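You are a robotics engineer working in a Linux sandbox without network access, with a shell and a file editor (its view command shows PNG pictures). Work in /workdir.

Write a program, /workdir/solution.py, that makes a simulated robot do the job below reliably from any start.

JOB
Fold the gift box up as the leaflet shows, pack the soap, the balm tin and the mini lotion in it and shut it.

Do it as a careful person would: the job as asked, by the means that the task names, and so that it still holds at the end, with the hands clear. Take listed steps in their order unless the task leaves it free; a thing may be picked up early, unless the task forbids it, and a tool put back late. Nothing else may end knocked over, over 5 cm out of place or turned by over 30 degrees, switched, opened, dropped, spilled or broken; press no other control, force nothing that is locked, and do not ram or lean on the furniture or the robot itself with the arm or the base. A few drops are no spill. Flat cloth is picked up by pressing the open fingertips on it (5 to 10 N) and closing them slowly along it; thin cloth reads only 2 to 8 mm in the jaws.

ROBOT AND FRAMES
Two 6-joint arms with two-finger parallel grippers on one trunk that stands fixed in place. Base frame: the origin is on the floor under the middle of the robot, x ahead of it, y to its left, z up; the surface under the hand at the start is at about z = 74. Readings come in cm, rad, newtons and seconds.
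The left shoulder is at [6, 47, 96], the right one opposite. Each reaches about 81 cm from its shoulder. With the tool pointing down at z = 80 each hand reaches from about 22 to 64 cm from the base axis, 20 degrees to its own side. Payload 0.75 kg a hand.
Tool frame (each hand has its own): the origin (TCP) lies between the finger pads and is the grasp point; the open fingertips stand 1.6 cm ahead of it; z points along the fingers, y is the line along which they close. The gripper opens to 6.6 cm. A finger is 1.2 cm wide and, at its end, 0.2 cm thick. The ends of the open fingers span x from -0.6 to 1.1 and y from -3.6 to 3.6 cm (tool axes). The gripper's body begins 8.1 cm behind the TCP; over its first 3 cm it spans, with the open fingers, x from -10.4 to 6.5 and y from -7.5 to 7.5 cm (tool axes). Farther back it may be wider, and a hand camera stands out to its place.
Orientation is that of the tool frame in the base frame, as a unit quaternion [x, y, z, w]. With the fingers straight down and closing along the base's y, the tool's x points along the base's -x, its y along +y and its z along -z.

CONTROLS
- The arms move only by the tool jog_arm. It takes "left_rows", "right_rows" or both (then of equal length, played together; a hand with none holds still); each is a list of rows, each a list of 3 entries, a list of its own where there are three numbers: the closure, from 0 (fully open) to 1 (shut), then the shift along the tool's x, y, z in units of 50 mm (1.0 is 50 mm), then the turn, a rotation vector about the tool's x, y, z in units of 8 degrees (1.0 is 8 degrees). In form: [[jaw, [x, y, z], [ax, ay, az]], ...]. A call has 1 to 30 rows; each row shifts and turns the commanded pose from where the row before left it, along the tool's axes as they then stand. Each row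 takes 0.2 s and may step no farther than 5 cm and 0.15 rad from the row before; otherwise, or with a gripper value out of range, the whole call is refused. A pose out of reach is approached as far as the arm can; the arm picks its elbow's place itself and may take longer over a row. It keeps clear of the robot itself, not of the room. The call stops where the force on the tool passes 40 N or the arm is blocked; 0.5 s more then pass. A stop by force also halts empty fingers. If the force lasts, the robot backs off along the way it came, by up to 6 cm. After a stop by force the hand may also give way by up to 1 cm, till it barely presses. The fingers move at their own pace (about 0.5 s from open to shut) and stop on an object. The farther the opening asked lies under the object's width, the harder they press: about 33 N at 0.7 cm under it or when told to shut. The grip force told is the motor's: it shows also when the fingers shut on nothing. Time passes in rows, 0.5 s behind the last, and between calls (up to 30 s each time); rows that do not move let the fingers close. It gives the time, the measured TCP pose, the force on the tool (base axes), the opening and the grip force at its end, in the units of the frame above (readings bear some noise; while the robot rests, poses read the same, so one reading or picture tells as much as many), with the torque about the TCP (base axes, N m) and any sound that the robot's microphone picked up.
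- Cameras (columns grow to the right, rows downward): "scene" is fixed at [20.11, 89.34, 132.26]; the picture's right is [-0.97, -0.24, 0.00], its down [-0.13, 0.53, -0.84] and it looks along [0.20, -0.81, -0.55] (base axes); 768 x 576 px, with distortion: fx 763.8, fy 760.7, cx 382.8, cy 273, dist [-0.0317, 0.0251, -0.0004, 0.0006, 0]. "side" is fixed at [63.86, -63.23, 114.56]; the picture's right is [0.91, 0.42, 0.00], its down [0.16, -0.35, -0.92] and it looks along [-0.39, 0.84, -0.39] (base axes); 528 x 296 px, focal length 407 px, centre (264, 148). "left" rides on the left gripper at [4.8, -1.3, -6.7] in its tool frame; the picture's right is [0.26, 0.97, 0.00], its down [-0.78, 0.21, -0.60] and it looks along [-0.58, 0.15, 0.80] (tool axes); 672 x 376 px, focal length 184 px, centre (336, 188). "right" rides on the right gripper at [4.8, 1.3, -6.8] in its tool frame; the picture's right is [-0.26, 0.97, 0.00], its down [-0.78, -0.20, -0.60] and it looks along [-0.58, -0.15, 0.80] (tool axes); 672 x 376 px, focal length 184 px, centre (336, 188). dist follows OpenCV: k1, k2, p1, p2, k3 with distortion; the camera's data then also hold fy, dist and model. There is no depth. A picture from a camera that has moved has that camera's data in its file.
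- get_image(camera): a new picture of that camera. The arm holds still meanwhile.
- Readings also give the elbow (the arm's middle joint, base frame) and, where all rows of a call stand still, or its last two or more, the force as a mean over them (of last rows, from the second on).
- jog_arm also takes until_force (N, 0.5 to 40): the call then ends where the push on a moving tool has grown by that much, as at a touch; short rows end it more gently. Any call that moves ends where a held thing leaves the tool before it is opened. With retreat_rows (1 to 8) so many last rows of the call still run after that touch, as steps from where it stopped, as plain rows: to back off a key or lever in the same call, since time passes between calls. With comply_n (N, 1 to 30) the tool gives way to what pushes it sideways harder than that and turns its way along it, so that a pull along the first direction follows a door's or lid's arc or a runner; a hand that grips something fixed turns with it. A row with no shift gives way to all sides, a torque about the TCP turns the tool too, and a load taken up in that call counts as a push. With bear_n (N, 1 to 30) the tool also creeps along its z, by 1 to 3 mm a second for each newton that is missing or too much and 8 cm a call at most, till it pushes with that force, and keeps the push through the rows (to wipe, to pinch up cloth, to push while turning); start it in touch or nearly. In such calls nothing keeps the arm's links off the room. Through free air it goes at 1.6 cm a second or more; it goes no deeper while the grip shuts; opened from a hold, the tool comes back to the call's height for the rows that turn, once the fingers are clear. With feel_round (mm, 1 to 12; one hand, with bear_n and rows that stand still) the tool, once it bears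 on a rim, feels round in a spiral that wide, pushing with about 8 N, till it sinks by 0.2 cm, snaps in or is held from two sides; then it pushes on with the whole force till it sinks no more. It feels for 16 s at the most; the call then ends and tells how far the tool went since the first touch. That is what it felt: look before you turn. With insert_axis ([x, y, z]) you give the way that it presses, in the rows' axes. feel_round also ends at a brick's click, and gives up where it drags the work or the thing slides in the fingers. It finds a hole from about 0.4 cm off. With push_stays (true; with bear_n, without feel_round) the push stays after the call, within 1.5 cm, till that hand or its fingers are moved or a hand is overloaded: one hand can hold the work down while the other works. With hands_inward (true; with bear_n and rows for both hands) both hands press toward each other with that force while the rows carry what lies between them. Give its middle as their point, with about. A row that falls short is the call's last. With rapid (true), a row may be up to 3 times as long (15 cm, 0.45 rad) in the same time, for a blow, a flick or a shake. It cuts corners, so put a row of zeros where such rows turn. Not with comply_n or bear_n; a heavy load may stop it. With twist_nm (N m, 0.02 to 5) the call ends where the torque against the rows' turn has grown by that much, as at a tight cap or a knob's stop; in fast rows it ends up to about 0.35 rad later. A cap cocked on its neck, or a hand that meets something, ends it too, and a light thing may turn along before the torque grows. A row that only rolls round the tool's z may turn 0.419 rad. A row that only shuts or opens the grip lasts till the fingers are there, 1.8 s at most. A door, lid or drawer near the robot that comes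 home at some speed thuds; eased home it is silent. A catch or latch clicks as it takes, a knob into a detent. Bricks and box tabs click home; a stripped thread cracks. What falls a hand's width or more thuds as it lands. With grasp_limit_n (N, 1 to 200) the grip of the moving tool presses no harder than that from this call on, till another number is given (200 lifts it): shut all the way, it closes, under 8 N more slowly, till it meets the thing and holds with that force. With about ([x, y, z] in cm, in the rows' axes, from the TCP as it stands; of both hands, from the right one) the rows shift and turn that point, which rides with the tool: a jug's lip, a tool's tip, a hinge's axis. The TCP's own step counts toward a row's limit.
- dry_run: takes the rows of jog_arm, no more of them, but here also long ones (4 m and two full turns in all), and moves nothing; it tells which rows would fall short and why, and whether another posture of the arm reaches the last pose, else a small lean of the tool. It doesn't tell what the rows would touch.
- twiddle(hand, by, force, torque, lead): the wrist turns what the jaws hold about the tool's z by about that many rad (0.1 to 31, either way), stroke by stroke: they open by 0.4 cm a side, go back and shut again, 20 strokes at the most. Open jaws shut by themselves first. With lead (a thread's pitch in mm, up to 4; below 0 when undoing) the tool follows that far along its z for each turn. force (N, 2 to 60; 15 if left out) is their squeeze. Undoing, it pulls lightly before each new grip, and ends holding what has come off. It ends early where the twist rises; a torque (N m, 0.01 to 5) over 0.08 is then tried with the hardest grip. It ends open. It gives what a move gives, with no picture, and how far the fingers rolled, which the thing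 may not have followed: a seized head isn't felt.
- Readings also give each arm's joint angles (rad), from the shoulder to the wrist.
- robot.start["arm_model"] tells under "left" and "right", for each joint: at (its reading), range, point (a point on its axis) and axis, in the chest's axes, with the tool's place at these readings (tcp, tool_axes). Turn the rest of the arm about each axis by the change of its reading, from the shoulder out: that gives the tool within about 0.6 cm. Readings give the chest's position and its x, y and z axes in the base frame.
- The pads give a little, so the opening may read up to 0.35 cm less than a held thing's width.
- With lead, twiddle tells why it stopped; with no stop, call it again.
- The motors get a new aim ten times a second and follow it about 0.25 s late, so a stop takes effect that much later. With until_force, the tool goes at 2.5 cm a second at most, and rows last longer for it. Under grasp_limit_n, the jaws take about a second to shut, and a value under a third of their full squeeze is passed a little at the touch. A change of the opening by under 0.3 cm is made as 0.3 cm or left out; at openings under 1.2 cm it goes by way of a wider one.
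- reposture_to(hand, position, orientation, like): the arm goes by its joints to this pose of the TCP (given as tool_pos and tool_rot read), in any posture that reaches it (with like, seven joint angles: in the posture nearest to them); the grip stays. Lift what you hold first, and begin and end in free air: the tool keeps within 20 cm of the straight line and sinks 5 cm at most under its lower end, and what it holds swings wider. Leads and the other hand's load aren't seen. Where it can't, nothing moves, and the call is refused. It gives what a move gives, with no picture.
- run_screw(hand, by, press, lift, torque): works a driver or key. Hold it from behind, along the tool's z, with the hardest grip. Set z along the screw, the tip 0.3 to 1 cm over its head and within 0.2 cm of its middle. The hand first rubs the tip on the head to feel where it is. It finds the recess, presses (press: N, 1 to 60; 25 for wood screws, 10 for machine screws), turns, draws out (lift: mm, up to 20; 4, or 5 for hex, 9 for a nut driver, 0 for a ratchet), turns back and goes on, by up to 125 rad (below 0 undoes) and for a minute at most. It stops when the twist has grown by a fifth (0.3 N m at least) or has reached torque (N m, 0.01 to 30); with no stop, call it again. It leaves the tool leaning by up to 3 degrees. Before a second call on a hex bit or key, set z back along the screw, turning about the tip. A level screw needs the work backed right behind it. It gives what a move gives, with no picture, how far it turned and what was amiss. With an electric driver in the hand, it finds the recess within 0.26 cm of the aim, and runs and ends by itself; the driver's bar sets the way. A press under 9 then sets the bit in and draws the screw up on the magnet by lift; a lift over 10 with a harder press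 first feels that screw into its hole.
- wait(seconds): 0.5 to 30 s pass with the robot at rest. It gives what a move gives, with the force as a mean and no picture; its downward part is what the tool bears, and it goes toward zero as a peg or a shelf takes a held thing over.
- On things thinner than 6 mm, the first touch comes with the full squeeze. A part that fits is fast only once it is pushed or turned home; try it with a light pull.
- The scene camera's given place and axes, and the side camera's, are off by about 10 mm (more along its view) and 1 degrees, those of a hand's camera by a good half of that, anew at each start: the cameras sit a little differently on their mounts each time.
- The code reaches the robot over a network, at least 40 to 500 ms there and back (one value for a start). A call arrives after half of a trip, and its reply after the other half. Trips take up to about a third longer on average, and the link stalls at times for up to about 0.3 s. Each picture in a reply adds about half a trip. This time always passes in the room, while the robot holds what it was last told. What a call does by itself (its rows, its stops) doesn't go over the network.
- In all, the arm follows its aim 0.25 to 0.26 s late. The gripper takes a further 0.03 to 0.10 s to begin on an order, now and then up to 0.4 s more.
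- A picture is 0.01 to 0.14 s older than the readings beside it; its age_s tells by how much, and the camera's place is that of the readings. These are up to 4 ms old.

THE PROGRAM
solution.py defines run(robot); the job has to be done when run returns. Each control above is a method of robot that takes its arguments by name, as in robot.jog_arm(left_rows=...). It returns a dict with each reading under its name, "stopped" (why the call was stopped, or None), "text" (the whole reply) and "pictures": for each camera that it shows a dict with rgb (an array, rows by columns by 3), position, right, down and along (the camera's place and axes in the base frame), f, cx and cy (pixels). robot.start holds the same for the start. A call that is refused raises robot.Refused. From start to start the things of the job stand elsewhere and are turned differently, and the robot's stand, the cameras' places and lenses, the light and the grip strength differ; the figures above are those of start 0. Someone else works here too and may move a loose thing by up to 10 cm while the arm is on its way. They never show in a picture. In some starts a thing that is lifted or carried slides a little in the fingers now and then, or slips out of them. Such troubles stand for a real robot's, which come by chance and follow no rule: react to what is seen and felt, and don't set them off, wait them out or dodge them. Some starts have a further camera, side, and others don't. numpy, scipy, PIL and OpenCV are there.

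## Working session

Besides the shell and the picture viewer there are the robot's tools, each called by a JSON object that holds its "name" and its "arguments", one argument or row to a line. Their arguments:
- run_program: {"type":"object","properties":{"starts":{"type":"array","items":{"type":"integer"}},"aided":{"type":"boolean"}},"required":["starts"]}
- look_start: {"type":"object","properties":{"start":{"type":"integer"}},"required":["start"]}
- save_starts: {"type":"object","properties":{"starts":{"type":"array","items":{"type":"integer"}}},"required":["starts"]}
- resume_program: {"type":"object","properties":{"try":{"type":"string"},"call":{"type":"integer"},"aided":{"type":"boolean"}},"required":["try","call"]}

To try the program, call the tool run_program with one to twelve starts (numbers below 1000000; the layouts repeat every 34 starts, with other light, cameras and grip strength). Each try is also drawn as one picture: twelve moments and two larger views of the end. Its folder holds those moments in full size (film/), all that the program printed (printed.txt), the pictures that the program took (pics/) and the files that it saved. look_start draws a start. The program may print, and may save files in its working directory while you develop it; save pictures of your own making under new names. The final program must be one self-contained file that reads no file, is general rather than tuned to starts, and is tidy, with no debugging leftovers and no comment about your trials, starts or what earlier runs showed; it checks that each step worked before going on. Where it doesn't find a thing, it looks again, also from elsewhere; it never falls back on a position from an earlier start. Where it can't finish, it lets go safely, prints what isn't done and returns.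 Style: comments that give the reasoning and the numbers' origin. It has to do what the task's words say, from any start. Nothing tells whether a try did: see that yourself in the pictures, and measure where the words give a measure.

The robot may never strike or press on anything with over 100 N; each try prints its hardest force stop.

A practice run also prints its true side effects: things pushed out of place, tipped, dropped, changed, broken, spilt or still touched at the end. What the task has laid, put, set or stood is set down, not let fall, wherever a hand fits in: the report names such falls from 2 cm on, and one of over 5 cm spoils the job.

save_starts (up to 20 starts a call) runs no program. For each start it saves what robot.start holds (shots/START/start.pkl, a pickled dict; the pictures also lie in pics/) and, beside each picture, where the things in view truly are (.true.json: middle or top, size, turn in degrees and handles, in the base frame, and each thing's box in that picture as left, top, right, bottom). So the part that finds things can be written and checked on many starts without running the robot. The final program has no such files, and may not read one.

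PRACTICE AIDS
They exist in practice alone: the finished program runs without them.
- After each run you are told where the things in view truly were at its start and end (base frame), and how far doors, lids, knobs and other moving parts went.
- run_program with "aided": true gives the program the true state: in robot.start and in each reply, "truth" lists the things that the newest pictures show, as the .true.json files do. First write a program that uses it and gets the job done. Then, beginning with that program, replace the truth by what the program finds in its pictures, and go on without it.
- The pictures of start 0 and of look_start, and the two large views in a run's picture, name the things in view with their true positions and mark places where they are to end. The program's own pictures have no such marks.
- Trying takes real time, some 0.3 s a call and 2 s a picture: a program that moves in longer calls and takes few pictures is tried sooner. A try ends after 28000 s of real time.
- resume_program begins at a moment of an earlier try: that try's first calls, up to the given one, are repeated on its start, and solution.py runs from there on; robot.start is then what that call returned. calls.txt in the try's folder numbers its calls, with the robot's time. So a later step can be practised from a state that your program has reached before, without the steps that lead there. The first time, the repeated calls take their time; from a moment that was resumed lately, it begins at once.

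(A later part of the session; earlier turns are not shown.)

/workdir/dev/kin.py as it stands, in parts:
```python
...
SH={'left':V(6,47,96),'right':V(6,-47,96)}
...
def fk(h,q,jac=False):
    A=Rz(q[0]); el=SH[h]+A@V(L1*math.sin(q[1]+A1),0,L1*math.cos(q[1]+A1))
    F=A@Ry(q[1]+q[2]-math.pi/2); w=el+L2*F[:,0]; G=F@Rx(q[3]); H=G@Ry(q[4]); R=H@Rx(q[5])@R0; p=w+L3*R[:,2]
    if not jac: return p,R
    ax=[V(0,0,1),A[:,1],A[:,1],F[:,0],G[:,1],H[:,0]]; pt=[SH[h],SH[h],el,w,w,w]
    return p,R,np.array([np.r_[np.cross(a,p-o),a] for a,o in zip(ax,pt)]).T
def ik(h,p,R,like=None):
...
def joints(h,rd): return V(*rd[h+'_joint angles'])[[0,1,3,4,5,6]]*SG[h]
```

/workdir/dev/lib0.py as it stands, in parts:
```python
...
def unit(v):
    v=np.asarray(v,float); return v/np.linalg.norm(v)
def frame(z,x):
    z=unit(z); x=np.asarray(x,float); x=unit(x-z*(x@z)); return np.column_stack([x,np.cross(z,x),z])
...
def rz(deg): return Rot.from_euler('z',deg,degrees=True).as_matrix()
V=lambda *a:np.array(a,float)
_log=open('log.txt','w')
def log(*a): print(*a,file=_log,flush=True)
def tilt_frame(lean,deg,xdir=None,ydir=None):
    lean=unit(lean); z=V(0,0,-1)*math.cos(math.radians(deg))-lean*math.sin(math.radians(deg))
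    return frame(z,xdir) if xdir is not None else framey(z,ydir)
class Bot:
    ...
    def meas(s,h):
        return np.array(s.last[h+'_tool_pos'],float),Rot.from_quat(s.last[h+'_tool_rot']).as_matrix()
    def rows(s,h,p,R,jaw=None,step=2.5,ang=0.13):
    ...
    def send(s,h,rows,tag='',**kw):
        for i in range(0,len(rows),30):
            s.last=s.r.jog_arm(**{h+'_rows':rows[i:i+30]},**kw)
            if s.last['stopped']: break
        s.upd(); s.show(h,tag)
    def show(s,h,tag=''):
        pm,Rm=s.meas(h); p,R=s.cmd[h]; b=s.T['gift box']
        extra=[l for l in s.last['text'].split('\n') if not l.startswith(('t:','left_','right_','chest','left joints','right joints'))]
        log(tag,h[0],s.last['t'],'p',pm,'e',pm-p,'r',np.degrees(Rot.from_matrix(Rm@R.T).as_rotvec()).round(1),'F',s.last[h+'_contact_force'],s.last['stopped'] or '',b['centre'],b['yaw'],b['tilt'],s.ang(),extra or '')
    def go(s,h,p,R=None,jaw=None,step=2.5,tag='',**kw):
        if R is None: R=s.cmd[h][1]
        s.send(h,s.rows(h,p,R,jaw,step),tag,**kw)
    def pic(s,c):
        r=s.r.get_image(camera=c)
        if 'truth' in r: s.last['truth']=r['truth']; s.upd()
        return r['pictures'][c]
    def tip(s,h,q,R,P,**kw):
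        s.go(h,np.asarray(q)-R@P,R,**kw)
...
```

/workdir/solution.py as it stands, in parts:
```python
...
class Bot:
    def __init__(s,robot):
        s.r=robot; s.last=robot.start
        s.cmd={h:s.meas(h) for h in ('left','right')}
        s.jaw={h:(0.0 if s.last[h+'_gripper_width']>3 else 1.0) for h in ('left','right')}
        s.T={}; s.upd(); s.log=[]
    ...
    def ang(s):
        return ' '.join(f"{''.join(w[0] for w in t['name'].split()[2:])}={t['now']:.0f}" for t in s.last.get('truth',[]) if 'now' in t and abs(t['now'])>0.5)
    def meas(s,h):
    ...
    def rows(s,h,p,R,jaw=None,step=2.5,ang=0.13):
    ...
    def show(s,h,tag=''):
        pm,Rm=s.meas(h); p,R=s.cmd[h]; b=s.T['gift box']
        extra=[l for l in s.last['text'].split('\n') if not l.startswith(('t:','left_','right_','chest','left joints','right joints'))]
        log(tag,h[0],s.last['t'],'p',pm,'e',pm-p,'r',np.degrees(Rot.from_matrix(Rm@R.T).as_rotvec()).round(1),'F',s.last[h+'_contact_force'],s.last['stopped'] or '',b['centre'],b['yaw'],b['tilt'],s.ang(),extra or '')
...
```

{"name": "run_program", "arguments": {
  "starts": [33],
  "aided": true
}}

```text
start 33: the program ran to its end; ended at 202 s after 198 calls; force stops 0; side effects: none; picture: runs/006_start33/film.png
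truly, at the start (base frame, cm): gift box middle [36.6, 10.9, 74.1], turned -13.0 degrees; soap middle [41.5, -20.7, 75.9], turned 107.0 degrees; gift box inside top [36.7, 11.1, 74.3], turned -13.0 degrees; balm tin middle [50.0, -18.1, 75.8], turned 91.0 degrees; mini lotion middle [58.8, -17.5, 75.9], turned -174.0 degrees; gift box front wall middle [34.5, 1.8, 74.1], turned to -0.0 degrees (shut 90.0, open 0.0); gift box left side middle [25.9, 13.5, 74.1], turned to 0.0 degrees (shut 90.0, open 0.0); gift box wall top middle [33.8, -0.8, 74.1], turned to -0.0 degrees (shut 90.0, open 0.0); gift box back wall middle [38.8, 20.0, 74.1], turned to -0.0 degrees (shut 90.0, open 0.0); gift box left front ear middle [23.7, 4.2, 74.1], turned to -0.0 degrees (shut 90.0, open 0.0); gift box inner wall middle [33.2, -3.5, 74.1], turned to 0.0 degrees (shut 90.0, open 0.0); gift box left back ear middle [28.0, 22.5, 74.1], turned to 0.0 degrees (shut 90.0, open 0.0); gift box right side middle [47.4, 8.4, 74.1], turned to 0.0 degrees (shut 90.0, open 0.0); gift box right front ear middle [45.2, -0.9, 74.1], turned to -0.0 degrees (shut 90.0, open 0.0); gift box right back ear middle [49.5, 17.4, 74.1], turned to 0.0 degrees (shut 90.0, open 0.0); gift box lid middle [40.8, 28.5, 74.1], turned to -0.0 degrees (shut 90.0, open 0.0)
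truly, at the end (base frame, cm): gift box middle [36.6, 10.9, 74.1], turned -13.0 degrees; soap middle [41.5, -20.7, 75.9], turned 107.0 degrees; gift box inside top [36.7, 11.1, 74.3], turned -13.0 degrees; balm tin middle [50.0, -18.1, 75.8], turned 91.0 degrees; mini lotion middle [58.8, -17.5, 75.9], turned -174.0 degrees; gift box right front ear middle [45.2, -0.9, 74.1], turned to -0.0 degrees (shut 90.0, open 0.0); gift box inner wall middle [33.2, -3.5, 74.1], turned to 0.0 degrees (shut 90.0, open 0.0); gift box wall top middle [33.8, -0.8, 74.1], turned to -0.0 degrees (shut 90.0, open 0.0); gift box front wall middle [34.5, 1.8, 74.1], turned to -0.0 degrees (shut 90.0, open 0.0); gift box right side middle [47.4, 8.4, 74.1], turned to 0.0 degrees (shut 90.0, open 0.0); parts board middle [50.2, -19.1, 74.4], turned 101.0 degrees; gift box left front ear middle [23.7, 4.2, 74.1], turned to -0.0 degrees (shut 90.0, open 0.0); gift box left side middle [25.9, 13.5, 74.1], turned to 0.0 degrees (shut 90.0, open 0.0); gift box right back ear middle [49.5, 17.4, 74.1], turned to 0.0 degrees (shut 90.0, open 0.0); gift box back wall middle [38.8, 20.0, 74.1], turned to -0.0 degrees (shut 90.0, open 0.0); gift box left lid wing middle [31.2, 31.1, 74.1], turned to 0.0 degrees (shut 90.0, open 0.0)
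truly, parts that move: gift box front wall turns from 90 (shut) to 0 (open) degrees: -0 at the start, -0 to -0 on the way, -0 at the end; gift box left side turns from 90 (shut) to 0 (open) degrees: 0 at the start, 0 to 0 on the way, 0 at the end; gift box wall top turns from 90 (shut) to 0 (open) degrees: -0 at the start, -0 to -0 on the way, -0 at the end; gift box back wall turns from 90 (shut) to 0 (open) degrees: -0 at the start, -0 to -0 on the way, -0 at the end; gift box left front ear turns from 90 (shut) to 0 (open) degrees: -0 at the start, -0 to -0 on the way, -0 at the end; gift box inner wall turns from 90 (shut) to 0 (open) degrees: 0 at the start, 0 to 0 on the way, 0 at the end; gift box left back ear turns from 90 (shut) to 0 (open) degrees: 0 at the start, 0 to 0 on the way, 0 at the end; gift box right side turns from 90 (shut) to 0 (open) degrees: 0 at the start, 0 to 0 on the way, 0 at the end
```

```bash
cd /workdir; cat > dev/a4.py <<'EOF'
import glob
exec(open('dev/lib0.py').read().replace("open('log.txt','w')","None")); exec(open('dev/kin.py').read())
D=pickle.load(open(sorted(glob.glob('runs/*/D.pkl'))[-1],'rb'))
np.set_printoptions(precision=1)
for hh in ('left','right'):
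  E=[];Tq=[];prev=None;fe=[]
  for i,(h,(p,R),r,kind) in enumerate(D):
    if h!=hh: continue
    q=joints(h,r); pm,Rm,J=fk(h,q,True); qc=ik(h,p,R,q)
    fe.append(np.r_[(pm-r[h+'_tool_pos'])*10,np.degrees(Rot.from_matrix(Rm@Rot.from_quat(r[h+'_tool_rot']).as_matrix().T).as_rotvec())])
    J=J.copy();J[:3]/=100; tau=J.T@np.r_[r[h+'_contact_force'],r[h+'_wrist_torque']]
    E.append(qc-q);Tq.append(tau)
    if prev is not None and h=='left' and i<28: print(kind,'dq',(q-prev)*1000,'err',(qc-q)*1000,'tau',tau)
    prev=q
  E=np.array(E);Tq=np.array(Tq); print(np.mean(fe,0),np.std(fe,0))
  for j in range(6): print(j,np.polyfit(E[:,j],Tq[:,j],1),round(np.corrcoef(E[:,j],Tq[:,j])[0,1],2),np.percentile(E[:,j]*1000,[2,15,50,85,98]))
EOF
python3 dev/a4.py
```

```text
small dq [  0.   5.  -7. -12.  37.  18.] err [ -4.4  12.4 -12.5   8.8   7.8   3.5] tau [ 0.2  0.   0.8 -0.   0.5 -0. ]
small dq [ -4. -14.  30.  -3. -58. -63.] err [ -3.9 -10.    7.6  13.8  -5.2 -19.2] tau [-0.3  0.6 -0.7  0.  -0.6  0.1]
small dq [  7.   5. -51.  50.  10.  84.] err [ 8.7  7.2 -3.6 15.6 -0.4 -2.2] tau [ 0.2 -0.   0.9 -0.1  0.5 -0.1]
small dq [  0.   7.   2. -17.  44.  21.] err [ -7.7   9.    8.7  14.5   5.9 -12.2] tau [ 0.  -0.3 -0.3 -0.1 -0.1 -0.1]
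small dq [-12.   4.  44. -23. -66.  -9.] err [ -5.1   4.6  12.7   9.1  -6.6 -11.3] tau [-0.  -0.5 -0.4  0.1 -0.1  0. ]
small dq [ 10.   1.   8. -28.  75. -11.] err [  9.   -6.7   7.5   8.5   6.3 -10.4] tau [-0.1  0.1 -0.6  0.1 -0.4  0.1]
wait dq [ 0. -1.  2. -2.  0.  0.] err [  9.   -5.7   5.5  10.5   6.3 -10.4] tau [-0.3 -0.  -0.8  0.  -0.5  0.1]
small dq [ 13. -32.  -4.  21.  -5.   6.] err [ 6.5 -7.7 -6.5 15.4  1.8 -0.4] tau [ 0.1  0.4  0.2 -0.  -0.  -0.1]
small dq [  3.  23.   0.   7. -62. -91.] err [  7.   11.5   2.1  16.   -8.7 -16.2] tau [ 0.  -0.   0.4  0.   0.3  0. ]
small dq [ -5.   9. -31.  48.  18.  94.] err [-1.  10.8 -3.3 22.2 -2.3 -2.5] tau [ 0.5 -0.   0.7  0.   0.4 -0.1]
small dq [-28. -16.  -5. -41.  33. -71.] err [ -1.7  -8.   -3.5   9.7  -2.3 -15.3] tau [0.3 0.8 0.6 0.1 0.1 0. ]
small dq [ 30. -10.   0.  49.  11. -27.] err [ 6.6 -9.4 -4.5 15.7  1.5 -7. ] tau [0.1 0.6 0.4 0.  0.  0. ]
big dq [-266.  167. -258. -110.  113.  426.] err [-1.8  8.8 -5.8  4.4 -1.4  0.7] tau [-0.4  0.1  1.  -0.2  0.5 -0. ]
small dq [-21.   2.   0. -21.  35.  25.] err [ 0.2 -2.3 11.8 -1.4  0.2  9.6] tau [-0.1 -0.5 -1.   0.  -0.5 -0. ]
small dq [  0.  12. -16.  33. -16.   2.] err [ 6.9 11.6 -7.1  6.8 -2.3 -0.7] tau [-0.1  0.3  1.3 -0.1  0.7 -0. ]
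small dq [ -1. -17.  31. -43.  11.  19.] err [ -4.2 -12.8   8.4  -4.9   2.5  10.7] tau [ 0.1  0.3 -1.   0.1 -0.8 -0. ]
small dq [ 33.  17. -29.  56.  14. -61.] err [  2.    5.9  -2.5   9.7  -4.  -10.5] tau [ 0.1  0.   1.  -0.   0.6 -0. ]
small dq [  7.   2.  15.  17. -30. -20.] err [  4.5   8.4   8.5   6.3  -0.4 -11.5] tau [ 0.  -0.7 -0.3  0.1  0.1  0. ]
small dq [  0.  -9.  18. -70.  19.   0.] err [  2.  -13.6   9.5  -2.6   3.3  -1.4] tau [-0.4 -0.  -1.2 -0.1 -0.8 -0. ]
wait dq [ 0. -2.  1. -3.  0.  0.] err [  2.  -11.6   8.5   0.4   3.3  -1.4] tau [ 0.3  0.2 -1.   0.2 -0.7 -0. ]
small dq [ -9. -10. -52.   9.   2.  56.] err [ -1.8 -15.9  -2.    2.1  -0.8  10. ] tau [ 0.3  0.9  0.5  0.  -0.  -0.1]
small dq [-24.  -2.  26.  62. -54. -40.] err [ -1.7 -13.5  15.2   4.4 -10.1  -2.4] tau [ 0.4 -0.5 -1.5  0.2 -0.7  0. ]
small dq [-11.  21. -28. -62.  59. -21.] err [-0.8  7.1 -2.6 -7.8  0.8 -1.6] tau [0.1 0.4 1.1 0.1 0.6 0.1]
small dq [  5.  -2.  34.  34. -54.   0.] err [  5.3 -18.1  14.6   7.6  -6.3   1.7] tau [-0.2  0.2 -0.8 -0.1 -0.6 -0.1]
small dq [  0. -10.   7.   7.  51.  60.] err [ -3.  -16.8  11.1   7.    2.9   4.7] tau [-0.3  0.1 -1.3 -0.1 -0.9 -0.1]
big dq [ 133. -423.  551.  206. -349. -898.] err [ 7.4 -9.2 10.1 10.6  0.7 -7.7] tau [-0.2 -0.2 -1.4  0.  -0.7 -0. ]
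small dq [ 16. -12.  35. -10. -30.   0.] err [ 7.8 -7.   8.8  4.4  0.3 11.2] tau [-0.   0.1 -0.5 -0.  -0.3 -0. ]
[ 0.2 -0.3 -0.2  0.   0.  -0. ] [0.3 0.3 0.3 0.  0.1 0.1]
0 [-10.4   0.1] -0.15 [-5.2 -3.2  2.6  6.5  8.7]
1 [-23.2  -0. ] -0.55 [-25.5 -19.8  -5.7   7.3  11.7]
2 [-80.9   0.3] -0.77 [-7.3 -4.   4.2 13.  18.4]
3 [-1.6  0. ] -0.1 [-7.7 -1.3  6.2 10.8 17. ]
4 [-4.5 -0.1] -0.05 [-12.   -8.4  -2.9   3.3   7.8]
5 [-2.9 -0. ] -0.51 [-15.5 -10.2  -2.2   7.3  14.3]
[ 0.1  0.3 -0.3 -0.   0.   0.1] [0.3 0.3 0.4 0.1 0.1 0.1]
0 [-14.5   0. ] -0.19 [-7.5 -3.4  0.9  4.9  6.9]
1 [-12.6   0.1] -0.32 [-32.7 -24.7  -5.3   4.4   8.6]
2 [-72.5   0.5] -0.67 [-9.1 -4.3  6.1 14.1 20.6]
3 [-2.  0.] -0.11 [-9.9 -5.6 -0.   6.4 15.6]
4 [-19.3  -0.1] -0.16 [-14.4 -10.4  -3.5   1.8   7.8]
5 [-2.3  0. ] -0.45 [-17.1  -6.4  -0.6   7.   13.5]
```

```bash
cd /workdir
cat > dev/e5.py <<'EOF'
def run(robot):
    b=Bot(robot); rng=np.random.default_rng(2); D=[]
    def rec(h,k): 
        r={a:v for a,v in b.last.items() if a not in('truth','pictures')}; D.append((h,b.cmd[h],r,k))
    def rep(h,p,R):
        b.last=robot.reposture_to(hand=h,position=list(map(float,p)),orientation=list(Rot.from_matrix(R).as_quat())); b.cmd[h]=(p,R); b.show(h,'rep'); rec(h,'rep')
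    for h,o,park in (('left','right',V(25,-35,105)),('right','left',V(25,35,105))):
        b.go(o,park,frame([0,0,-1],[-1,0,0]))
        for k in range(6):
            while True:
                p=V(rng.uniform(30,44),rng.uniform(0,30) if h=='left' else rng.uniform(-25,10),rng.uniform(84,90))
                lean=unit((SH[h]-p)*V(1,1,0)); R=tilt_frame(rz(rng.uniform(-50,50))@lean,rng.uniform(0,40),xdir=rz(rng.uniform(-50,50))@lean)
                q=ik(h,p,R)
                if q is not None and q[2]>0.75 and q[4]>0.4: break
            rep(h,p,R)
            for j in range(8):
                q2=q+(-1)**j*rng.choice([-1,1,1,1],6)*V(.03,.04,.04,.05,.05,.06)*rng.uniform(0.7,1,6)
                b.go(h,*fk(h,q2)); rec(h,'small')
        for xy,t in ([((30,10),0),((42,12),30),((40,28),15)] if h=='left' else [((30,0),10),((40,8),40),((33,-5),30)]):
            lean=unit((SH[h]-V(*xy,0))*V(1,1,0)); R=tilt_frame(lean,t,xdir=lean); P=V(.25,0,1.6)
            rep(h,V(*xy,84)-R@P,R)
            b.tip(h,V(*xy,76),R,P,jaw=1); rec(h,'free')
            for z in (74.5,74,73.5,73,72.5,72,71.5,72,72.5,73,73.5,74,74.5,75,76):
                b.tip(h,V(*xy,z),R,P); rec(h,'press')
            b.tip(h,V(*xy,71),R,P,until_force=5,step=.5,tag='UF'); log(b.last['text']); 
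            b.send(h,[[1,[0,0,0],[0,0,0]]]*3,'still')
            p,R_=b.meas(h); b.cmd[h]=(p,R_); b.go(h,p+V(0,0,4),R_,tag='up')
    pickle.dump(D,open('D.pkl','wb'))
EOF
cat dev/lib0.py dev/kin.py dev/e5.py > solution.py
```

```text
(no output)
```

{"name": "run_program", "arguments": {
  "starts": [33],
  "aided": true
}}

```text
start 33: the program ran to its end; ended at 244 s after 230 calls; force stops 2, the hardest at 41 N; side effects: none; picture: runs/007_start33/film.png
truly, at the start (base frame, cm): gift box middle [36.6, 10.9, 74.1], turned -13.0 degrees; soap middle [41.5, -20.7, 75.9], turned 107.0 degrees; gift box inside top [36.7, 11.1, 74.3], turned -13.0 degrees; balm tin middle [50.0, -18.1, 75.8], turned 91.0 degrees; mini lotion middle [58.8, -17.5, 75.9], turned -174.0 degrees; gift box front wall middle [34.5, 1.8, 74.1], turned to -0.0 degrees (shut 90.0, open 0.0); gift box left side middle [25.9, 13.5, 74.1], turned to 0.0 degrees (shut 90.0, open 0.0); gift box wall top middle [33.8, -0.8, 74.1], turned to -0.0 degrees (shut 90.0, open 0.0); gift box back wall middle [38.8, 20.0, 74.1], turned to -0.0 degrees (shut 90.0, open 0.0); gift box left front ear middle [23.7, 4.2, 74.1], turned to -0.0 degrees (shut 90.0, open 0.0); gift box inner wall middle [33.2, -3.5, 74.1], turned to 0.0 degrees (shut 90.0, open 0.0); gift box left back ear middle [28.0, 22.5, 74.1], turned to 0.0 degrees (shut 90.0, open 0.0); gift box right side middle [47.4, 8.4, 74.1], turned to 0.0 degrees (shut 90.0, open 0.0); gift box right front ear middle [45.2, -0.9, 74.1], turned to -0.0 degrees (shut 90.0, open 0.0); gift box right back ear middle [49.5, 17.4, 74.1], turned to 0.0 degrees (shut 90.0, open 0.0); gift box lid middle [40.8, 28.5, 74.1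], turned to -0.0 degrees (shut 90.0, open 0.0)
truly, at the end (base frame, cm): gift box middle [38.0, 10.4, 74.2], turned -13.0 degrees; soap middle [41.5, -20.7, 75.9], turned 107.0 degrees; gift box inside top [38.1, 10.5, 74.3], turned -13.0 degrees; balm tin middle [50.0, -18.1, 75.8], turned 91.0 degrees; mini lotion middle [58.8, -17.5, 75.9], turned -174.0 degrees; gift box inner wall middle [34.7, -4.0, 74.2], turned to 0.0 degrees (shut 90.0, open 0.0); gift box wall top middle [35.3, -1.4, 74.2], turned to -0.0 degrees (shut 90.0, open 0.0); gift box front wall middle [35.9, 1.3, 74.2], turned to -0.0 degrees (shut 90.0, open 0.0); gift box left front ear middle [25.1, 3.6, 74.2], turned to 0.0 degrees (shut 90.0, open 0.0); gift box right front ear middle [46.7, -1.4, 74.2], turned to 0.3 degrees (shut 90.0, open 0.0); gift box left side middle [27.2, 12.9, 74.2], turned to 0.2 degrees (shut 90.0, open 0.0); gift box right side middle [48.8, 7.9, 74.2], turned to 0.2 degrees (shut 90.0, open 0.0); parts board middle [50.2, -19.1, 74.4], turned 101.0 degrees; gift box back wall middle [40.1, 19.5, 74.1], turned to 0.0 degrees (shut 90.0, open 0.0); gift box left back ear middle [29.4, 21.9, 74.2], turned to 0.1 degrees (shut 90.0, open 0.0); gift box right back ear middle [50.9, 16.9, 74.2], turned to 0.2 degrees (shut 90.0, open 0.0)
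truly, parts that move: gift box front wall turns from 90 (shut) to 0 (open) degrees: -0 at the start, -0.3 to 0.5 on the way, -0 at the end; gift box left side turns from 90 (shut) to 0 (open) degrees: 0 at the start, 0 to 0.2 on the way, 0.2 at the end; gift box wall top turns from 90 (shut) to 0 (open) degrees: -0 at the start, -0.3 to 1.8 on the way, -0 at the end; gift box back wall turns from 90 (shut) to 0 (open) degrees: -0 at the start, -0.1 to 0.3 on the way, 0 at the end; gift box left front ear turns from 90 (shut) to 0 (open) degrees: -0 at the start, -0 to -0 on the way, 0 at the end; gift box inner wall turns from 90 (shut) to 0 (open) degrees: 0 at the start, 0 to 0.3 on the way, 0 at the end; gift box left back ear turns from 90 (shut) to 0 (open) degrees: 0 at the start, 0 to 0.1 on the way, 0.1 at the end; gift box right side turns from 90 (shut) to 0 (open) degrees: 0 at the start, 0 to 0.2 on the way, 0.2 at the end
```

```bash
cd /workdir; L=$(ls -d runs/*|tail -1)/log.txt; grep -E '^(rep|UF|still|up)' $L | cut -c1-260 | sed -n '1,3p;7,18p'; cat > dev/a5.py <<'EOF'
import glob
exec(open('dev/lib0.py').read().replace("open('log.txt','w')","None")); exec(open('dev/kin.py').read())
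D=pickle.load(open(sorted(glob.glob('runs/*/D.pkl'))[-1],'rb'))
np.set_printoptions(precision=1)
for hh in ('left','right'):
  E=[];S=[];G=[];prev=None;Ep=[];Tp=[];n=0
  for i,(h,(p,R),r,kind) in enumerate(D):
    if h!=hh: continue
    q=joints(h,r); pm,Rm,J=fk(h,q,True); qc=ik(h,p,R,q)
    J=J.copy();J[:3]/=100; tau=J.T@np.r_[r[h+'_contact_force'],r[h+'_wrist_torque']]
    if kind=='small': E.append(qc-q);S.append(q-prev); G.append([math.sin(q[1]+A1),math.sin(q[1]+q[2]),np.hypot(*Rm[:2,2])])
    if kind=='press':
        n+=1
        if h=='right' and 15<n<=30: print('z',round(pm[2],2),'dq',(q-prev)*1000,'err',(qc-q)*1000,'tau',tau,r[h+'_contact_force'])
    prev=q
  E=np.array(E);S=np.array(S);G=np.array(G)
  for j in range(6):
    for sg in (1,-1):
      m=S[:,j]*sg>0.012; A=np.c_[np.ones(m.sum()),G[m,0]-.6] if j<2 else np.ones((m.sum(),1))
      co=np.linalg.lstsq(A,E[m,j],rcond=None)[0]; print(hh,j,sg,m.sum(),co*1000,round(np.std(E[m,j]-A@co)*1000,1),end='   ')
    print()
EOF
python3 dev/a5.py
```

```text
rep l 4.0 p [33.32  9.13 87.41] e [-0.34  0.18 -1.48] r [ 1.6  1.4 -0.3] F [2.1, -3.7, -1.3]  [36.6, 10.9, 74.1] -13.0 0  
rep l 14.4 p [29.89  9.39 83.39] e [-0.29  0.49 -0.67] r [0.7 0.7 0.8] F [-2.6, 2.4, 0.2]  [36.6, 10.9, 74.1] -13.0 0  
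rep l 25.9 p [32.1  12.07 86.21] e [-0.04  0.35 -1.2 ] r [1.6 0.8 0.2] F [0.6, -1.9, -0.3]  [36.6, 10.9, 74.1] -13.0 0  
rep l 66.7 p [29.8  10.27 84.89] e [-0.34  0.48 -0.71] r [0.5 1.  0.1] F [-1.5, 3.2, 0.6]  [36.6, 10.9, 74.1] -13.0 0  
UF l 82.8 p [30.12  9.63 76.07] e [-0.02 -0.16  3.47] r [-0.4 -0.3 -0.2] F [0.3, -0.5, -0.7] stopped in row 10 (left hand): the force on the tool changed by as much as was asked; the commanded pose now lies on the row's line, as far along as the tool got [36.8
still l 83.9 p [30.1   9.65 76.07] e [-0.04 -0.14  3.47] r [-0.4 -0.3 -0.2] F [1.1, -1.6, -0.8]  [36.8, 10.6, 74.1] -13.0 0  ['stops so far: 1, the hardest at 40 N']
up l 84.9 p [29.9  10.02 79.29] e [-0.2   0.37 -0.78] r [0.8 0.5 0.1] F [0.6, -1.3, -1.8]  [36.8, 10.6, 74.2] -13.0 0  ['stops so far: 1, the hardest at 40 N']
rep l 86.3 p [41.19 12.7  83.99] e [-0.39  0.29 -1.52] r [1.5 1.5 0. ] F [3.2, -2.3, -0.4]  [36.8, 10.6, 74.2] -13.0 0  ['stops so far: 1, the hardest at 40 N']
UF l 101.0 p [41.42 12.5  76.16] e [-0.16  0.09  3.65] r [ 0.5  0.  -0.2] F [0.9, -0.3, 1.8] stopped in row 5 (left hand): the force on the tool changed by as much as was asked; the commanded pose now lies on the row's line, as far along as the tool got [37.1,
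still l 102.2 p [41.4  12.47 76.17] e [-0.18  0.06  3.66] r [ 0.3  0.2 -0.1] F [1.2, -1.8, 0.1]  [37.0, 10.4, 74.1] -13.0 0  ['stops so far: 1, the hardest at 40 N']
up l 103.1 p [41.37 12.57 79.56] e [-0.03  0.1  -0.61] r [0.3 0.4 0.1] F [2.3, -2.6, -1.8]  [37.0, 10.5, 74.1] -13.0 0  ['stops so far: 1, the hardest at 40 N']
rep l 104.3 p [39.58 28.09 84.65] e [-0.27  0.01 -0.96] r [ 0.9  1.2 -0.1] F [3.0, -1.8, -1.5]  [37.0, 10.5, 74.1] -13.0 0  ['stops so far: 1, the hardest at 40 N']
UF l 120.2 p [40.22 27.62 76.05] e [ 0.37 -0.46  3.44] r [-0.6 -1.1 -0.4] F [0.6, -1.0, 1.0] stopped in row 10 (left hand): the force on the tool changed by as much as was asked; the commanded pose now lies on the row's line, as far along as the tool got [37.9
still l 121.5 p [40.2  27.63 76.06] e [ 0.35 -0.45  3.45] r [-0.6 -1.  -0.4] F [0.9, -0.6, 1.2]  [37.9, 10.0, 74.2] -13.0 0  ['stops so far: 2, the hardest at 41 N']
up l 122.5 p [39.91 27.86 79.46] e [-0.29  0.23 -0.6 ] r [0.4 0.6 0. ] F [1.5, -1.2, -1.8]  [37.9, 10.0, 74.2] -13.0 0  ['stops so far: 2, the hardest at 41 N']
left 0 1 19 [ 4.1 -2.7] 1.5   left 0 -1 18 [-1.2 10.9] 2.5   
left 1 1 15 [-10.4 -24. ] 3.0   left 1 -1 16 [-35.4 -39.1] 3.3   
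left 2 1 17 [1.3] 4.0   left 2 -1 19 [-14.8] 3.4   
left 3 1 17 [4.3] 4.3   left 3 -1 18 [-6.2] 4.7   
left 4 1 19 [0.4] 4.4   left 4 -1 15 [-5.8] 1.8   
left 5 1 19 [6.8] 4.2   left 5 -1 17 [-5.] 5.1   
z 75.78 dq [ -1.  21. -13.  -4. -28.   5.] err [-0.9  0.5 -0.4  9.  -9.7 -3. ] tau [ 0.5 -3.5 -0.4  0.   0.2 -0. ] [-4.4, -5.8, 8.0]
z 75.69 dq [  0.   6.  -3.   0. -14.  -1.] err [-0.9  5.7 -0.4  9.  -3.8 -2. ] tau [-0.8 -5.6 -1.7 -0.  -0.4  0. ] [-2.4, -6.2, 11.0]
z 75.76 dq [ 0.  3. -4.  0. -9.  0.] err [-0.9 14.1  0.2  9.  -2.8 -2. ] tau [ 0.  -6.8 -2.3  0.  -0.5 -0. ] [-3.7, -6.0, 13.0]
z 75.58 dq [ 0.  9. -8. -3. -8.  3.] err [-0.9 16.6  4.5 12.  -2.6 -5. ] tau [-0.1 -8.3 -2.9 -0.1 -0.7 -0. ] [-4.2, -7.2, 15.7]
z 75.69 dq [  0.   3.  -4.   2. -12.  -2.] err [-0.9 25.2  4.6 10.   1.7 -3. ] tau [-0.4 -9.3 -3.4 -0.  -0.9 -0. ] [-3.9, -7.5, 17.2]
z 75.7 dq [  0.   5.  -5.   0. -11.   0.] err [-0.9 31.9  5.3 10.   5.3 -3. ] tau [ -0.6 -11.6  -4.4  -0.   -1.3   0. ] [-4.7, -9.3, 21.3]
z 75.62 dq [ 0.  6. -5. -7. -9.  7.] err [ -0.9  37.8   5.7  17.    7.  -10. ] tau [ -0.6 -12.3  -4.9  -0.   -1.5   0. ] [-4.4, -8.9, 22.2]
z 75.69 dq [ 0.  0. -2.  1.  0.  2.] err [ -0.9  25.9  12.3  16.   14.3 -12. ] tau [  0.  -11.4  -5.2  -0.   -1.8  -0. ] [-3.3, -5.3, 19.5]
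z 75.64 dq [ 0.  0.  0.  2.  4. -2.] err [ -0.9  14.2  16.6  14.   17.7 -10. ] tau [ 0.2 -8.7 -5.6  0.  -2.2  0. ] [1.0, 2.3, 12.3]
z 75.71 dq [ 0. -2. -2.  5. 10. -3.] err [-0.9  4.6 22.5  9.  15.4 -7. ] tau [ 0.9 -7.6 -5.5  0.  -2.2 -0. ] [1.5, 4.9, 9.9]
z 75.72 dq [ 0. -5.  6.  4.  7. -2.] err [-0.9 -1.9 20.2  5.  16.2 -5. ] tau [ 0.5 -6.4 -5.   0.  -2.1 -0. ] [2.2, 5.2, 7.9]
z 75.63 dq [ 0. -5.  7.  0. 11.  0.] err [-0.9 -8.3 16.6  5.  13.2 -5. ] tau [ 0.3 -5.4 -4.6 -0.  -1.9 -0. ] [2.9, 5.7, 6.1]
z 75.73 dq [ 0. -6.  5.  0.  8.  0.] err [ -0.9 -13.5  14.6   5.   13.3  -5. ] tau [ 0.3 -4.8 -4.2  0.  -1.8 -0. ] [2.8, 5.5, 5.4]
z 75.77 dq [ 0. -7.  8. -4.  9.  2.] err [ -0.9 -17.6   9.4   9.   12.7  -7. ] tau [-0.4 -4.  -3.7 -0.  -1.6 -0. ] [3.7, 4.7, 4.2]
z 75.83 dq [  0. -10.   7.   2.  25.   0.] err [ -0.9 -29.3   6.9   7.    4.8  -7. ] tau [-0.2 -1.4 -2.  -0.  -0.9 -0. ] [3.0, 4.1, 0.5]
right 0 1 16 [ 2.9 -4.4] 2.6   right 0 -1 17 [-2.8  5.7] 2.0   
right 1 1 18 [ -8.3 -11.8] 2.5   right 1 -1 18 [-36.2 -37. ] 3.2   
right 2 1 16 [-0.2] 5.5   right 2 -1 18 [-12.5] 7.2   
right 3 1 15 [3.7] 2.9   right 3 -1 16 [-4.1] 2.4   
right 4 1 20 [-0.3] 4.7   right 4 -1 19 [-5.5] 5.8   
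right 5 1 15 [5.4] 3.4   right 5 -1 14 [-4.9] 3.9   
```

```bash
cd /workdir
cat > dev/lib1.py <<'EOF'
import numpy as np, cv2, pickle, math
from scipy.spatial.transform import Rotation as Rot
np.set_printoptions(precision=2, suppress=True, linewidth=200)
V=lambda *a:np.array(a,float)
def unit(v):
    v=np.asarray(v,float); return v/np.linalg.norm(v)
def frame(z,x):
    z=unit(z); x=np.asarray(x,float); x=unit(x-z*(x@z)); return np.column_stack([x,np.cross(z,x),z])
def framey(z,y):
    z=unit(z); y=np.asarray(y,float); y=unit(y-z*(y@z)); return np.column_stack([np.cross(y,z),y,z])
def rz(deg): return Rot.from_euler('z',deg,degrees=True).as_matrix()
def rot(ax,deg): return Rot.from_rotvec(unit(ax)*math.radians(deg)).as_matrix()
cosd=lambda a:math.cos(math.radians(a)); sind=lambda a:math.sin(math.radians(a))
_log=open('log.txt','w')
def log(*a): print(*a,file=_log,flush=True)
def tilt_frame(lean,deg,xdir=None,ydir=None):
    lean=unit(lean); z=V(0,0,-1)*cosd(deg)-lean*sind(deg)
    return frame(z,xdir) if xdir is not None else framey(z,ydir)
#KIN
HALF=V(.0028,.013,.007,.0045,.003,.0055)
STIFF=V(200,250,250,40,100,20)
def sag(q): return V(0,-.023-.028*(math.sin(q[1]+A1)-.6),-.0065,0,-.003,0)
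class Arm:
    def __init__(s,h,rd):
        s.h=h; s.read(rd); s.goal=(s.p,s.R); s.qd=s.q.copy(); s.play=np.zeros(6); s.bias=np.zeros(6)
        s.qc=s.q+sag(s.q); s.jaw=max(0,min(1,1-s.w/6.6)); s.force=np.zeros(3)
    def read(s,rd):
        s.q=joints(s.h,rd); s.p=V(*rd[s.h+'_tool_pos']); s.R=Rot.from_quat(rd[s.h+'_tool_rot']).as_matrix(); s.w=rd[s.h+'_gripper_width']; s.F=V(*rd[s.h+'_contact_force'])
    def row(s,p,R,jaw=None,force=None):
        if jaw is not None: s.jaw=jaw
        if force is not None: s.force=np.asarray(force,float)
        q=ik(s.h,p,R,s.qd)
        if q is None: raise Exception(f'{s.h} cannot reach {p}')
        s.play=np.clip(s.play+(q-s.qd)/0.002,-1,1); s.qd=q; s.goal=(p,R)
        qc=q+sag(q)+s.bias+HALF*s.play
        if s.force.any():
            J=fk(s.h,q,True)[2]; qc=qc+J.T@np.r_[s.force/100,np.cross(R[:,2]*.016,s.force)]/STIFF
        p0,Ra=fk(s.h,s.qc); p1,Rb=fk(s.h,qc); s.qc=qc
        return [s.jaw,[float(v) for v in Ra.T@(p1-p0)/5],[float(v) for v in Rot.from_matrix(Ra.T@Rb).as_rotvec()/math.radians(8)]]
    def line(s,p,R=None,jaw=None,force=None,step=2.5,ang=.12,n=None):
        p0,Ra=s.goal; R=Ra if R is None else R; p=np.asarray(p,float); f0=s.force; f1=f0 if force is None else np.asarray(force,float)
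        w=Rot.from_matrix(Ra.T@R).as_rotvec()
        n=n or max(1,int(math.ceil(max(np.linalg.norm(p-p0)/step,np.linalg.norm(w)/ang,np.linalg.norm(f1-f0)/5))))
        return [s.row(p0+(p-p0)*i/n,Ra@Rot.from_rotvec(w*i/n).as_matrix(),jaw,f0+(f1-f0)*i/n) for i in range(1,n+1)]
    def learn(s):
        e=s.qd-s.q; s.bias+=e*np.where(np.abs(s.play)>.9,1,.5)
class Bot:
    def __init__(s,robot):
        s.r=robot; s.last=robot.start; s.A={h:Arm(h,s.last) for h in ('left','right')}
        s.T={}; s.upd(); s.D=[]
    def upd(s):
        for t in s.last.get('truth',[]) or []: s.T[t['name'].replace('gift box ','')]=t
    def box(s):
        b=s.T['gift box']; c=V(*b['centre']); c[2]=74
        s.c,s.B=c,rz(b['yaw']); return s.c,s.B
    def ang(s):
        return ' '.join(f"{''.join(w[0] for w in t['name'].split()[2:])}={t['now']:.0f}" for t in s.last.get('truth',[]) if 'now' in t and abs(t['now'])>0.5)
    def send(s,rows,tag='',learn=False,P=None,**kw):
        n=max(map(len,rows.values()))
        for h in rows: rows[h]=rows[h]+[[s.A[h].jaw,[0,0,0],[0,0,0]]]*(n-len(rows[h]))
        for i in range(0,n,30):
            s.last=s.r.jog_arm(**{h+'_rows':r[i:i+30] for h,r in rows.items()},**kw)
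            if s.last['stopped']: break
        s.upd()
        for h,a in s.A.items():
            a.read(s.last)
            if h in rows:
                s.D.append((h,a.qc.copy(),a.qd.copy(),a.play.copy(),a.force.copy(),{k:v for k,v in s.last.items() if k not in('truth','pictures','text')},tag))
                if tag is not None: s.show(h,tag,P)
                if learn: a.learn()
    def show(s,h,tag='',P=None):
        a=s.A[h]; p,R=a.goal; b=s.T['gift box']; P=V(0,0,0) if P is None else P
        snd=[l for l in s.last['text'].split('\n') if not l.startswith(('t:','left_','right_','chest','left joints','right joints','stops so'))]
        log(tag,h[0],s.last['t'],(a.p+a.R@P-s.c)@s.B,'e',(a.p+a.R@P-p-R@P)@s.B,'F',(a.F@s.B).round(0),'w',a.w,'|',((V(*b['centre'])-s.c)@s.B).round(1),b['yaw'],b['tilt'] or '',s.ang(),str(snd)[:150] if snd else '')
    def tip(s,h,q,R,P,tag='',learn=False,jaw=None,force=None,step=2.5,**kw):
        F=None if force is None else s.B@np.asarray(force,float)
        s.send({h:s.A[h].line(s.c+s.B@np.asarray(q,float)-R@P,R,jaw,F,step)},tag,learn,P,**kw)
    def pic(s,c):
        r=s.r.get_image(camera=c)
        if 'truth' in r: s.last['truth']=r['truth']; s.upd()
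        return r['pictures'][c]
    def save(s): pickle.dump(s.D,open('D.pkl','wb'))
EOF
cat > dev/mk.sh <<'EOF'
#!/bin/bash
# mk.sh exp.py : build solution.py from the dev library and an experiment
cd /workdir; python3 - "$@" <<'EOP'
import sys
s=open('dev/lib1.py').read().replace('#KIN',open('dev/kin.py').read())
open('solution.py','w').write(s+''.join(open(f).read() for f in sys.argv[1:]))
EOP
EOF
cat > dev/L <<'EOF'
#!/bin/bash
ls -d /workdir/runs/* | tail -${1:-1} | head -1
EOF
chmod +x dev/mk.sh dev/L
cat > dev/e6.py <<'EOF'
def run(robot):
    b=Bot(robot); c,B=b.box(); X,Y=B[:,0],B[:,1]; P0=V(.25,0,1.6)
    b.tip('left',V(0,28,20),frame([0,0,-1],-X),P0,learn=True)
    lean=unit((V(6,-47,74)-c)*V(1,1,0)); Rr=tilt_frame(lean,40,xdir=lean)
    b.tip('right',V(0,-3,4),Rr,P0,jaw=1,learn=True)
    b.tip('right',V(0,-3,1),Rr,P0,learn=True)
    b.tip('right',V(0,-3,.3),Rr,P0)
    b.tip('right',V(0,-3,.3),Rr,P0,force=[0,0,-15],tag='hold')
    for t in (55,40,25):
        b.box()
        Rl=tilt_frame(Y,t,xdir=-X); sg=np.sign(Rl[:,1]@Y); P=V(.25,3.35*sg,1.6)
        b.tip('left',V(0,30.5,5),Rl,P,learn=True,force=[0,0,0])
        b.tip('left',V(0,30.5,1.5),Rl,P,learn=True)
        b.tip('left',V(0,30.5,0),Rl,P,force=[0,0,-3],tag=f'T{t}')
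        for y in (29.5,28.5,28,27.5,27,26.5): b.tip('left',V(0,y,0),Rl,P,step=.3,tag=f'y{y}')
        b.pic('left')
        for z in (.3,.6,1,1.5): b.tip('left',V(0,26.5,z),Rl,P,step=.3,tag=f'z{z}',force=[0,0,0])
        b.pic('left')
        b.tip('left',V(0,31,1.5),Rl,P,tag='out')
    b.save()
EOF
dev/mk.sh dev/e6.py
```

```text
(no output)
```

{"name": "run_program", "arguments": {
  "starts": [33],
  "aided": true
}}

```text
start 33: the program ran to its end; ended at 54 s after 53 calls; force stops 0; side effects: gift is still touched; picture: runs/008_start33/film.png
truly, at the start (base frame, cm): gift box middle [36.6, 10.9, 74.1], turned -13.0 degrees; soap middle [41.5, -20.7, 75.9], turned 107.0 degrees; gift box inside top [36.7, 11.1, 74.3], turned -13.0 degrees; balm tin middle [50.0, -18.1, 75.8], turned 91.0 degrees; mini lotion middle [58.8, -17.5, 75.9], turned -174.0 degrees; gift box front wall middle [34.5, 1.8, 74.1], turned to -0.0 degrees (shut 90.0, open 0.0); gift box left side middle [25.9, 13.5, 74.1], turned to 0.0 degrees (shut 90.0, open 0.0); gift box wall top middle [33.8, -0.8, 74.1], turned to -0.0 degrees (shut 90.0, open 0.0); gift box back wall middle [38.8, 20.0, 74.1], turned to -0.0 degrees (shut 90.0, open 0.0); gift box left front ear middle [23.7, 4.2, 74.1], turned to -0.0 degrees (shut 90.0, open 0.0); gift box inner wall middle [33.2, -3.5, 74.1], turned to 0.0 degrees (shut 90.0, open 0.0); gift box left back ear middle [28.0, 22.5, 74.1], turned to 0.0 degrees (shut 90.0, open 0.0); gift box right side middle [47.4, 8.4, 74.1], turned to 0.0 degrees (shut 90.0, open 0.0); gift box right front ear middle [45.2, -0.9, 74.1], turned to -0.0 degrees (shut 90.0, open 0.0); gift box right back ear middle [49.5,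 17.4, 74.1], turned to 0.0 degrees (shut 90.0, open 0.0); gift box lid middle [40.8, 28.5, 74.1], turned to -0.0 degrees (shut 90.0, open 0.0)
truly, at the end (base frame, cm): gift box middle [36.6, 10.9, 74.1], turned -14.0 degrees; soap middle [41.5, -20.7, 75.9], turned 107.0 degrees; gift box inside top [36.7, 11.0, 74.3], turned -14.0 degrees; balm tin middle [50.0, -18.1, 75.8], turned 91.0 degrees; mini lotion middle [58.8, -17.5, 75.9], turned -174.0 degrees; gift box lid flap middle [42.9, 36.6, 74.2], turned to 1.1 degrees (shut 90.0, open 0.0); gift box front wall middle [34.5, 1.8, 74.1], turned to 0.0 degrees (shut 90.0, open 0.0); gift box wall top middle [33.8, -0.9, 74.2], turned to -0.0 degrees (shut 90.0, open 0.0); gift box left side middle [25.9, 13.5, 74.1], turned to 0.0 degrees (shut 90.0, open 0.0); gift box lid middle [40.9, 28.5, 74.2], turned to -0.1 degrees (shut 90.0, open 0.0); gift box left front ear middle [23.7, 4.2, 74.2], turned to 0.0 degrees (shut 90.0, open 0.0); gift box inner wall middle [33.2, -3.5, 74.2], turned to -0.0 degrees (shut 90.0, open 0.0); gift box back wall middle [38.8, 19.9, 74.2], turned to 0.1 degrees (shut 90.0, open 0.0); gift box right side middle [47.4, 8.3, 74.1], turned to 0.0 degrees (shut 90.0, open 0.0); gift box right front ear middle [45.2, -1.0, 74.2], turned to 0.0 degrees (shut 90.0, open 0.0); gift box right lid wing middle [50.7, 26.4, 74.2], turned to 0.1 degrees (shut 90.0, open 0.0)
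truly, parts that move: gift box front wall turns from 90 (shut) to 0 (open) degrees: -0 at the start, -0 to -0 on the way, 0 at the end; gift box left side turns from 90 (shut) to 0 (open) degrees: 0 at the start, 0 to 0 on the way, 0 at the end; gift box wall top turns from 90 (shut) to 0 (open) degrees: -0 at the start, -0 to -0 on the way, -0 at the end; gift box back wall turns from 90 (shut) to 0 (open) degrees: -0 at the start, -0 to 2 on the way, 0.1 at the end; gift box left front ear turns from 90 (shut) to 0 (open) degrees: -0 at the start, -0 to -0 on the way, 0 at the end; gift box inner wall turns from 90 (shut) to 0 (open) degrees: 0 at the start, 0 to 0 on the way, -0 at the end; gift box left back ear turns from 90 (shut) to 0 (open) degrees: 0 at the start, 0 to 0 on the way, 0 at the end; gift box right side turns from 90 (shut) to 0 (open) degrees: 0 at the start, 0 to 0 on the way, 0 at the end
```

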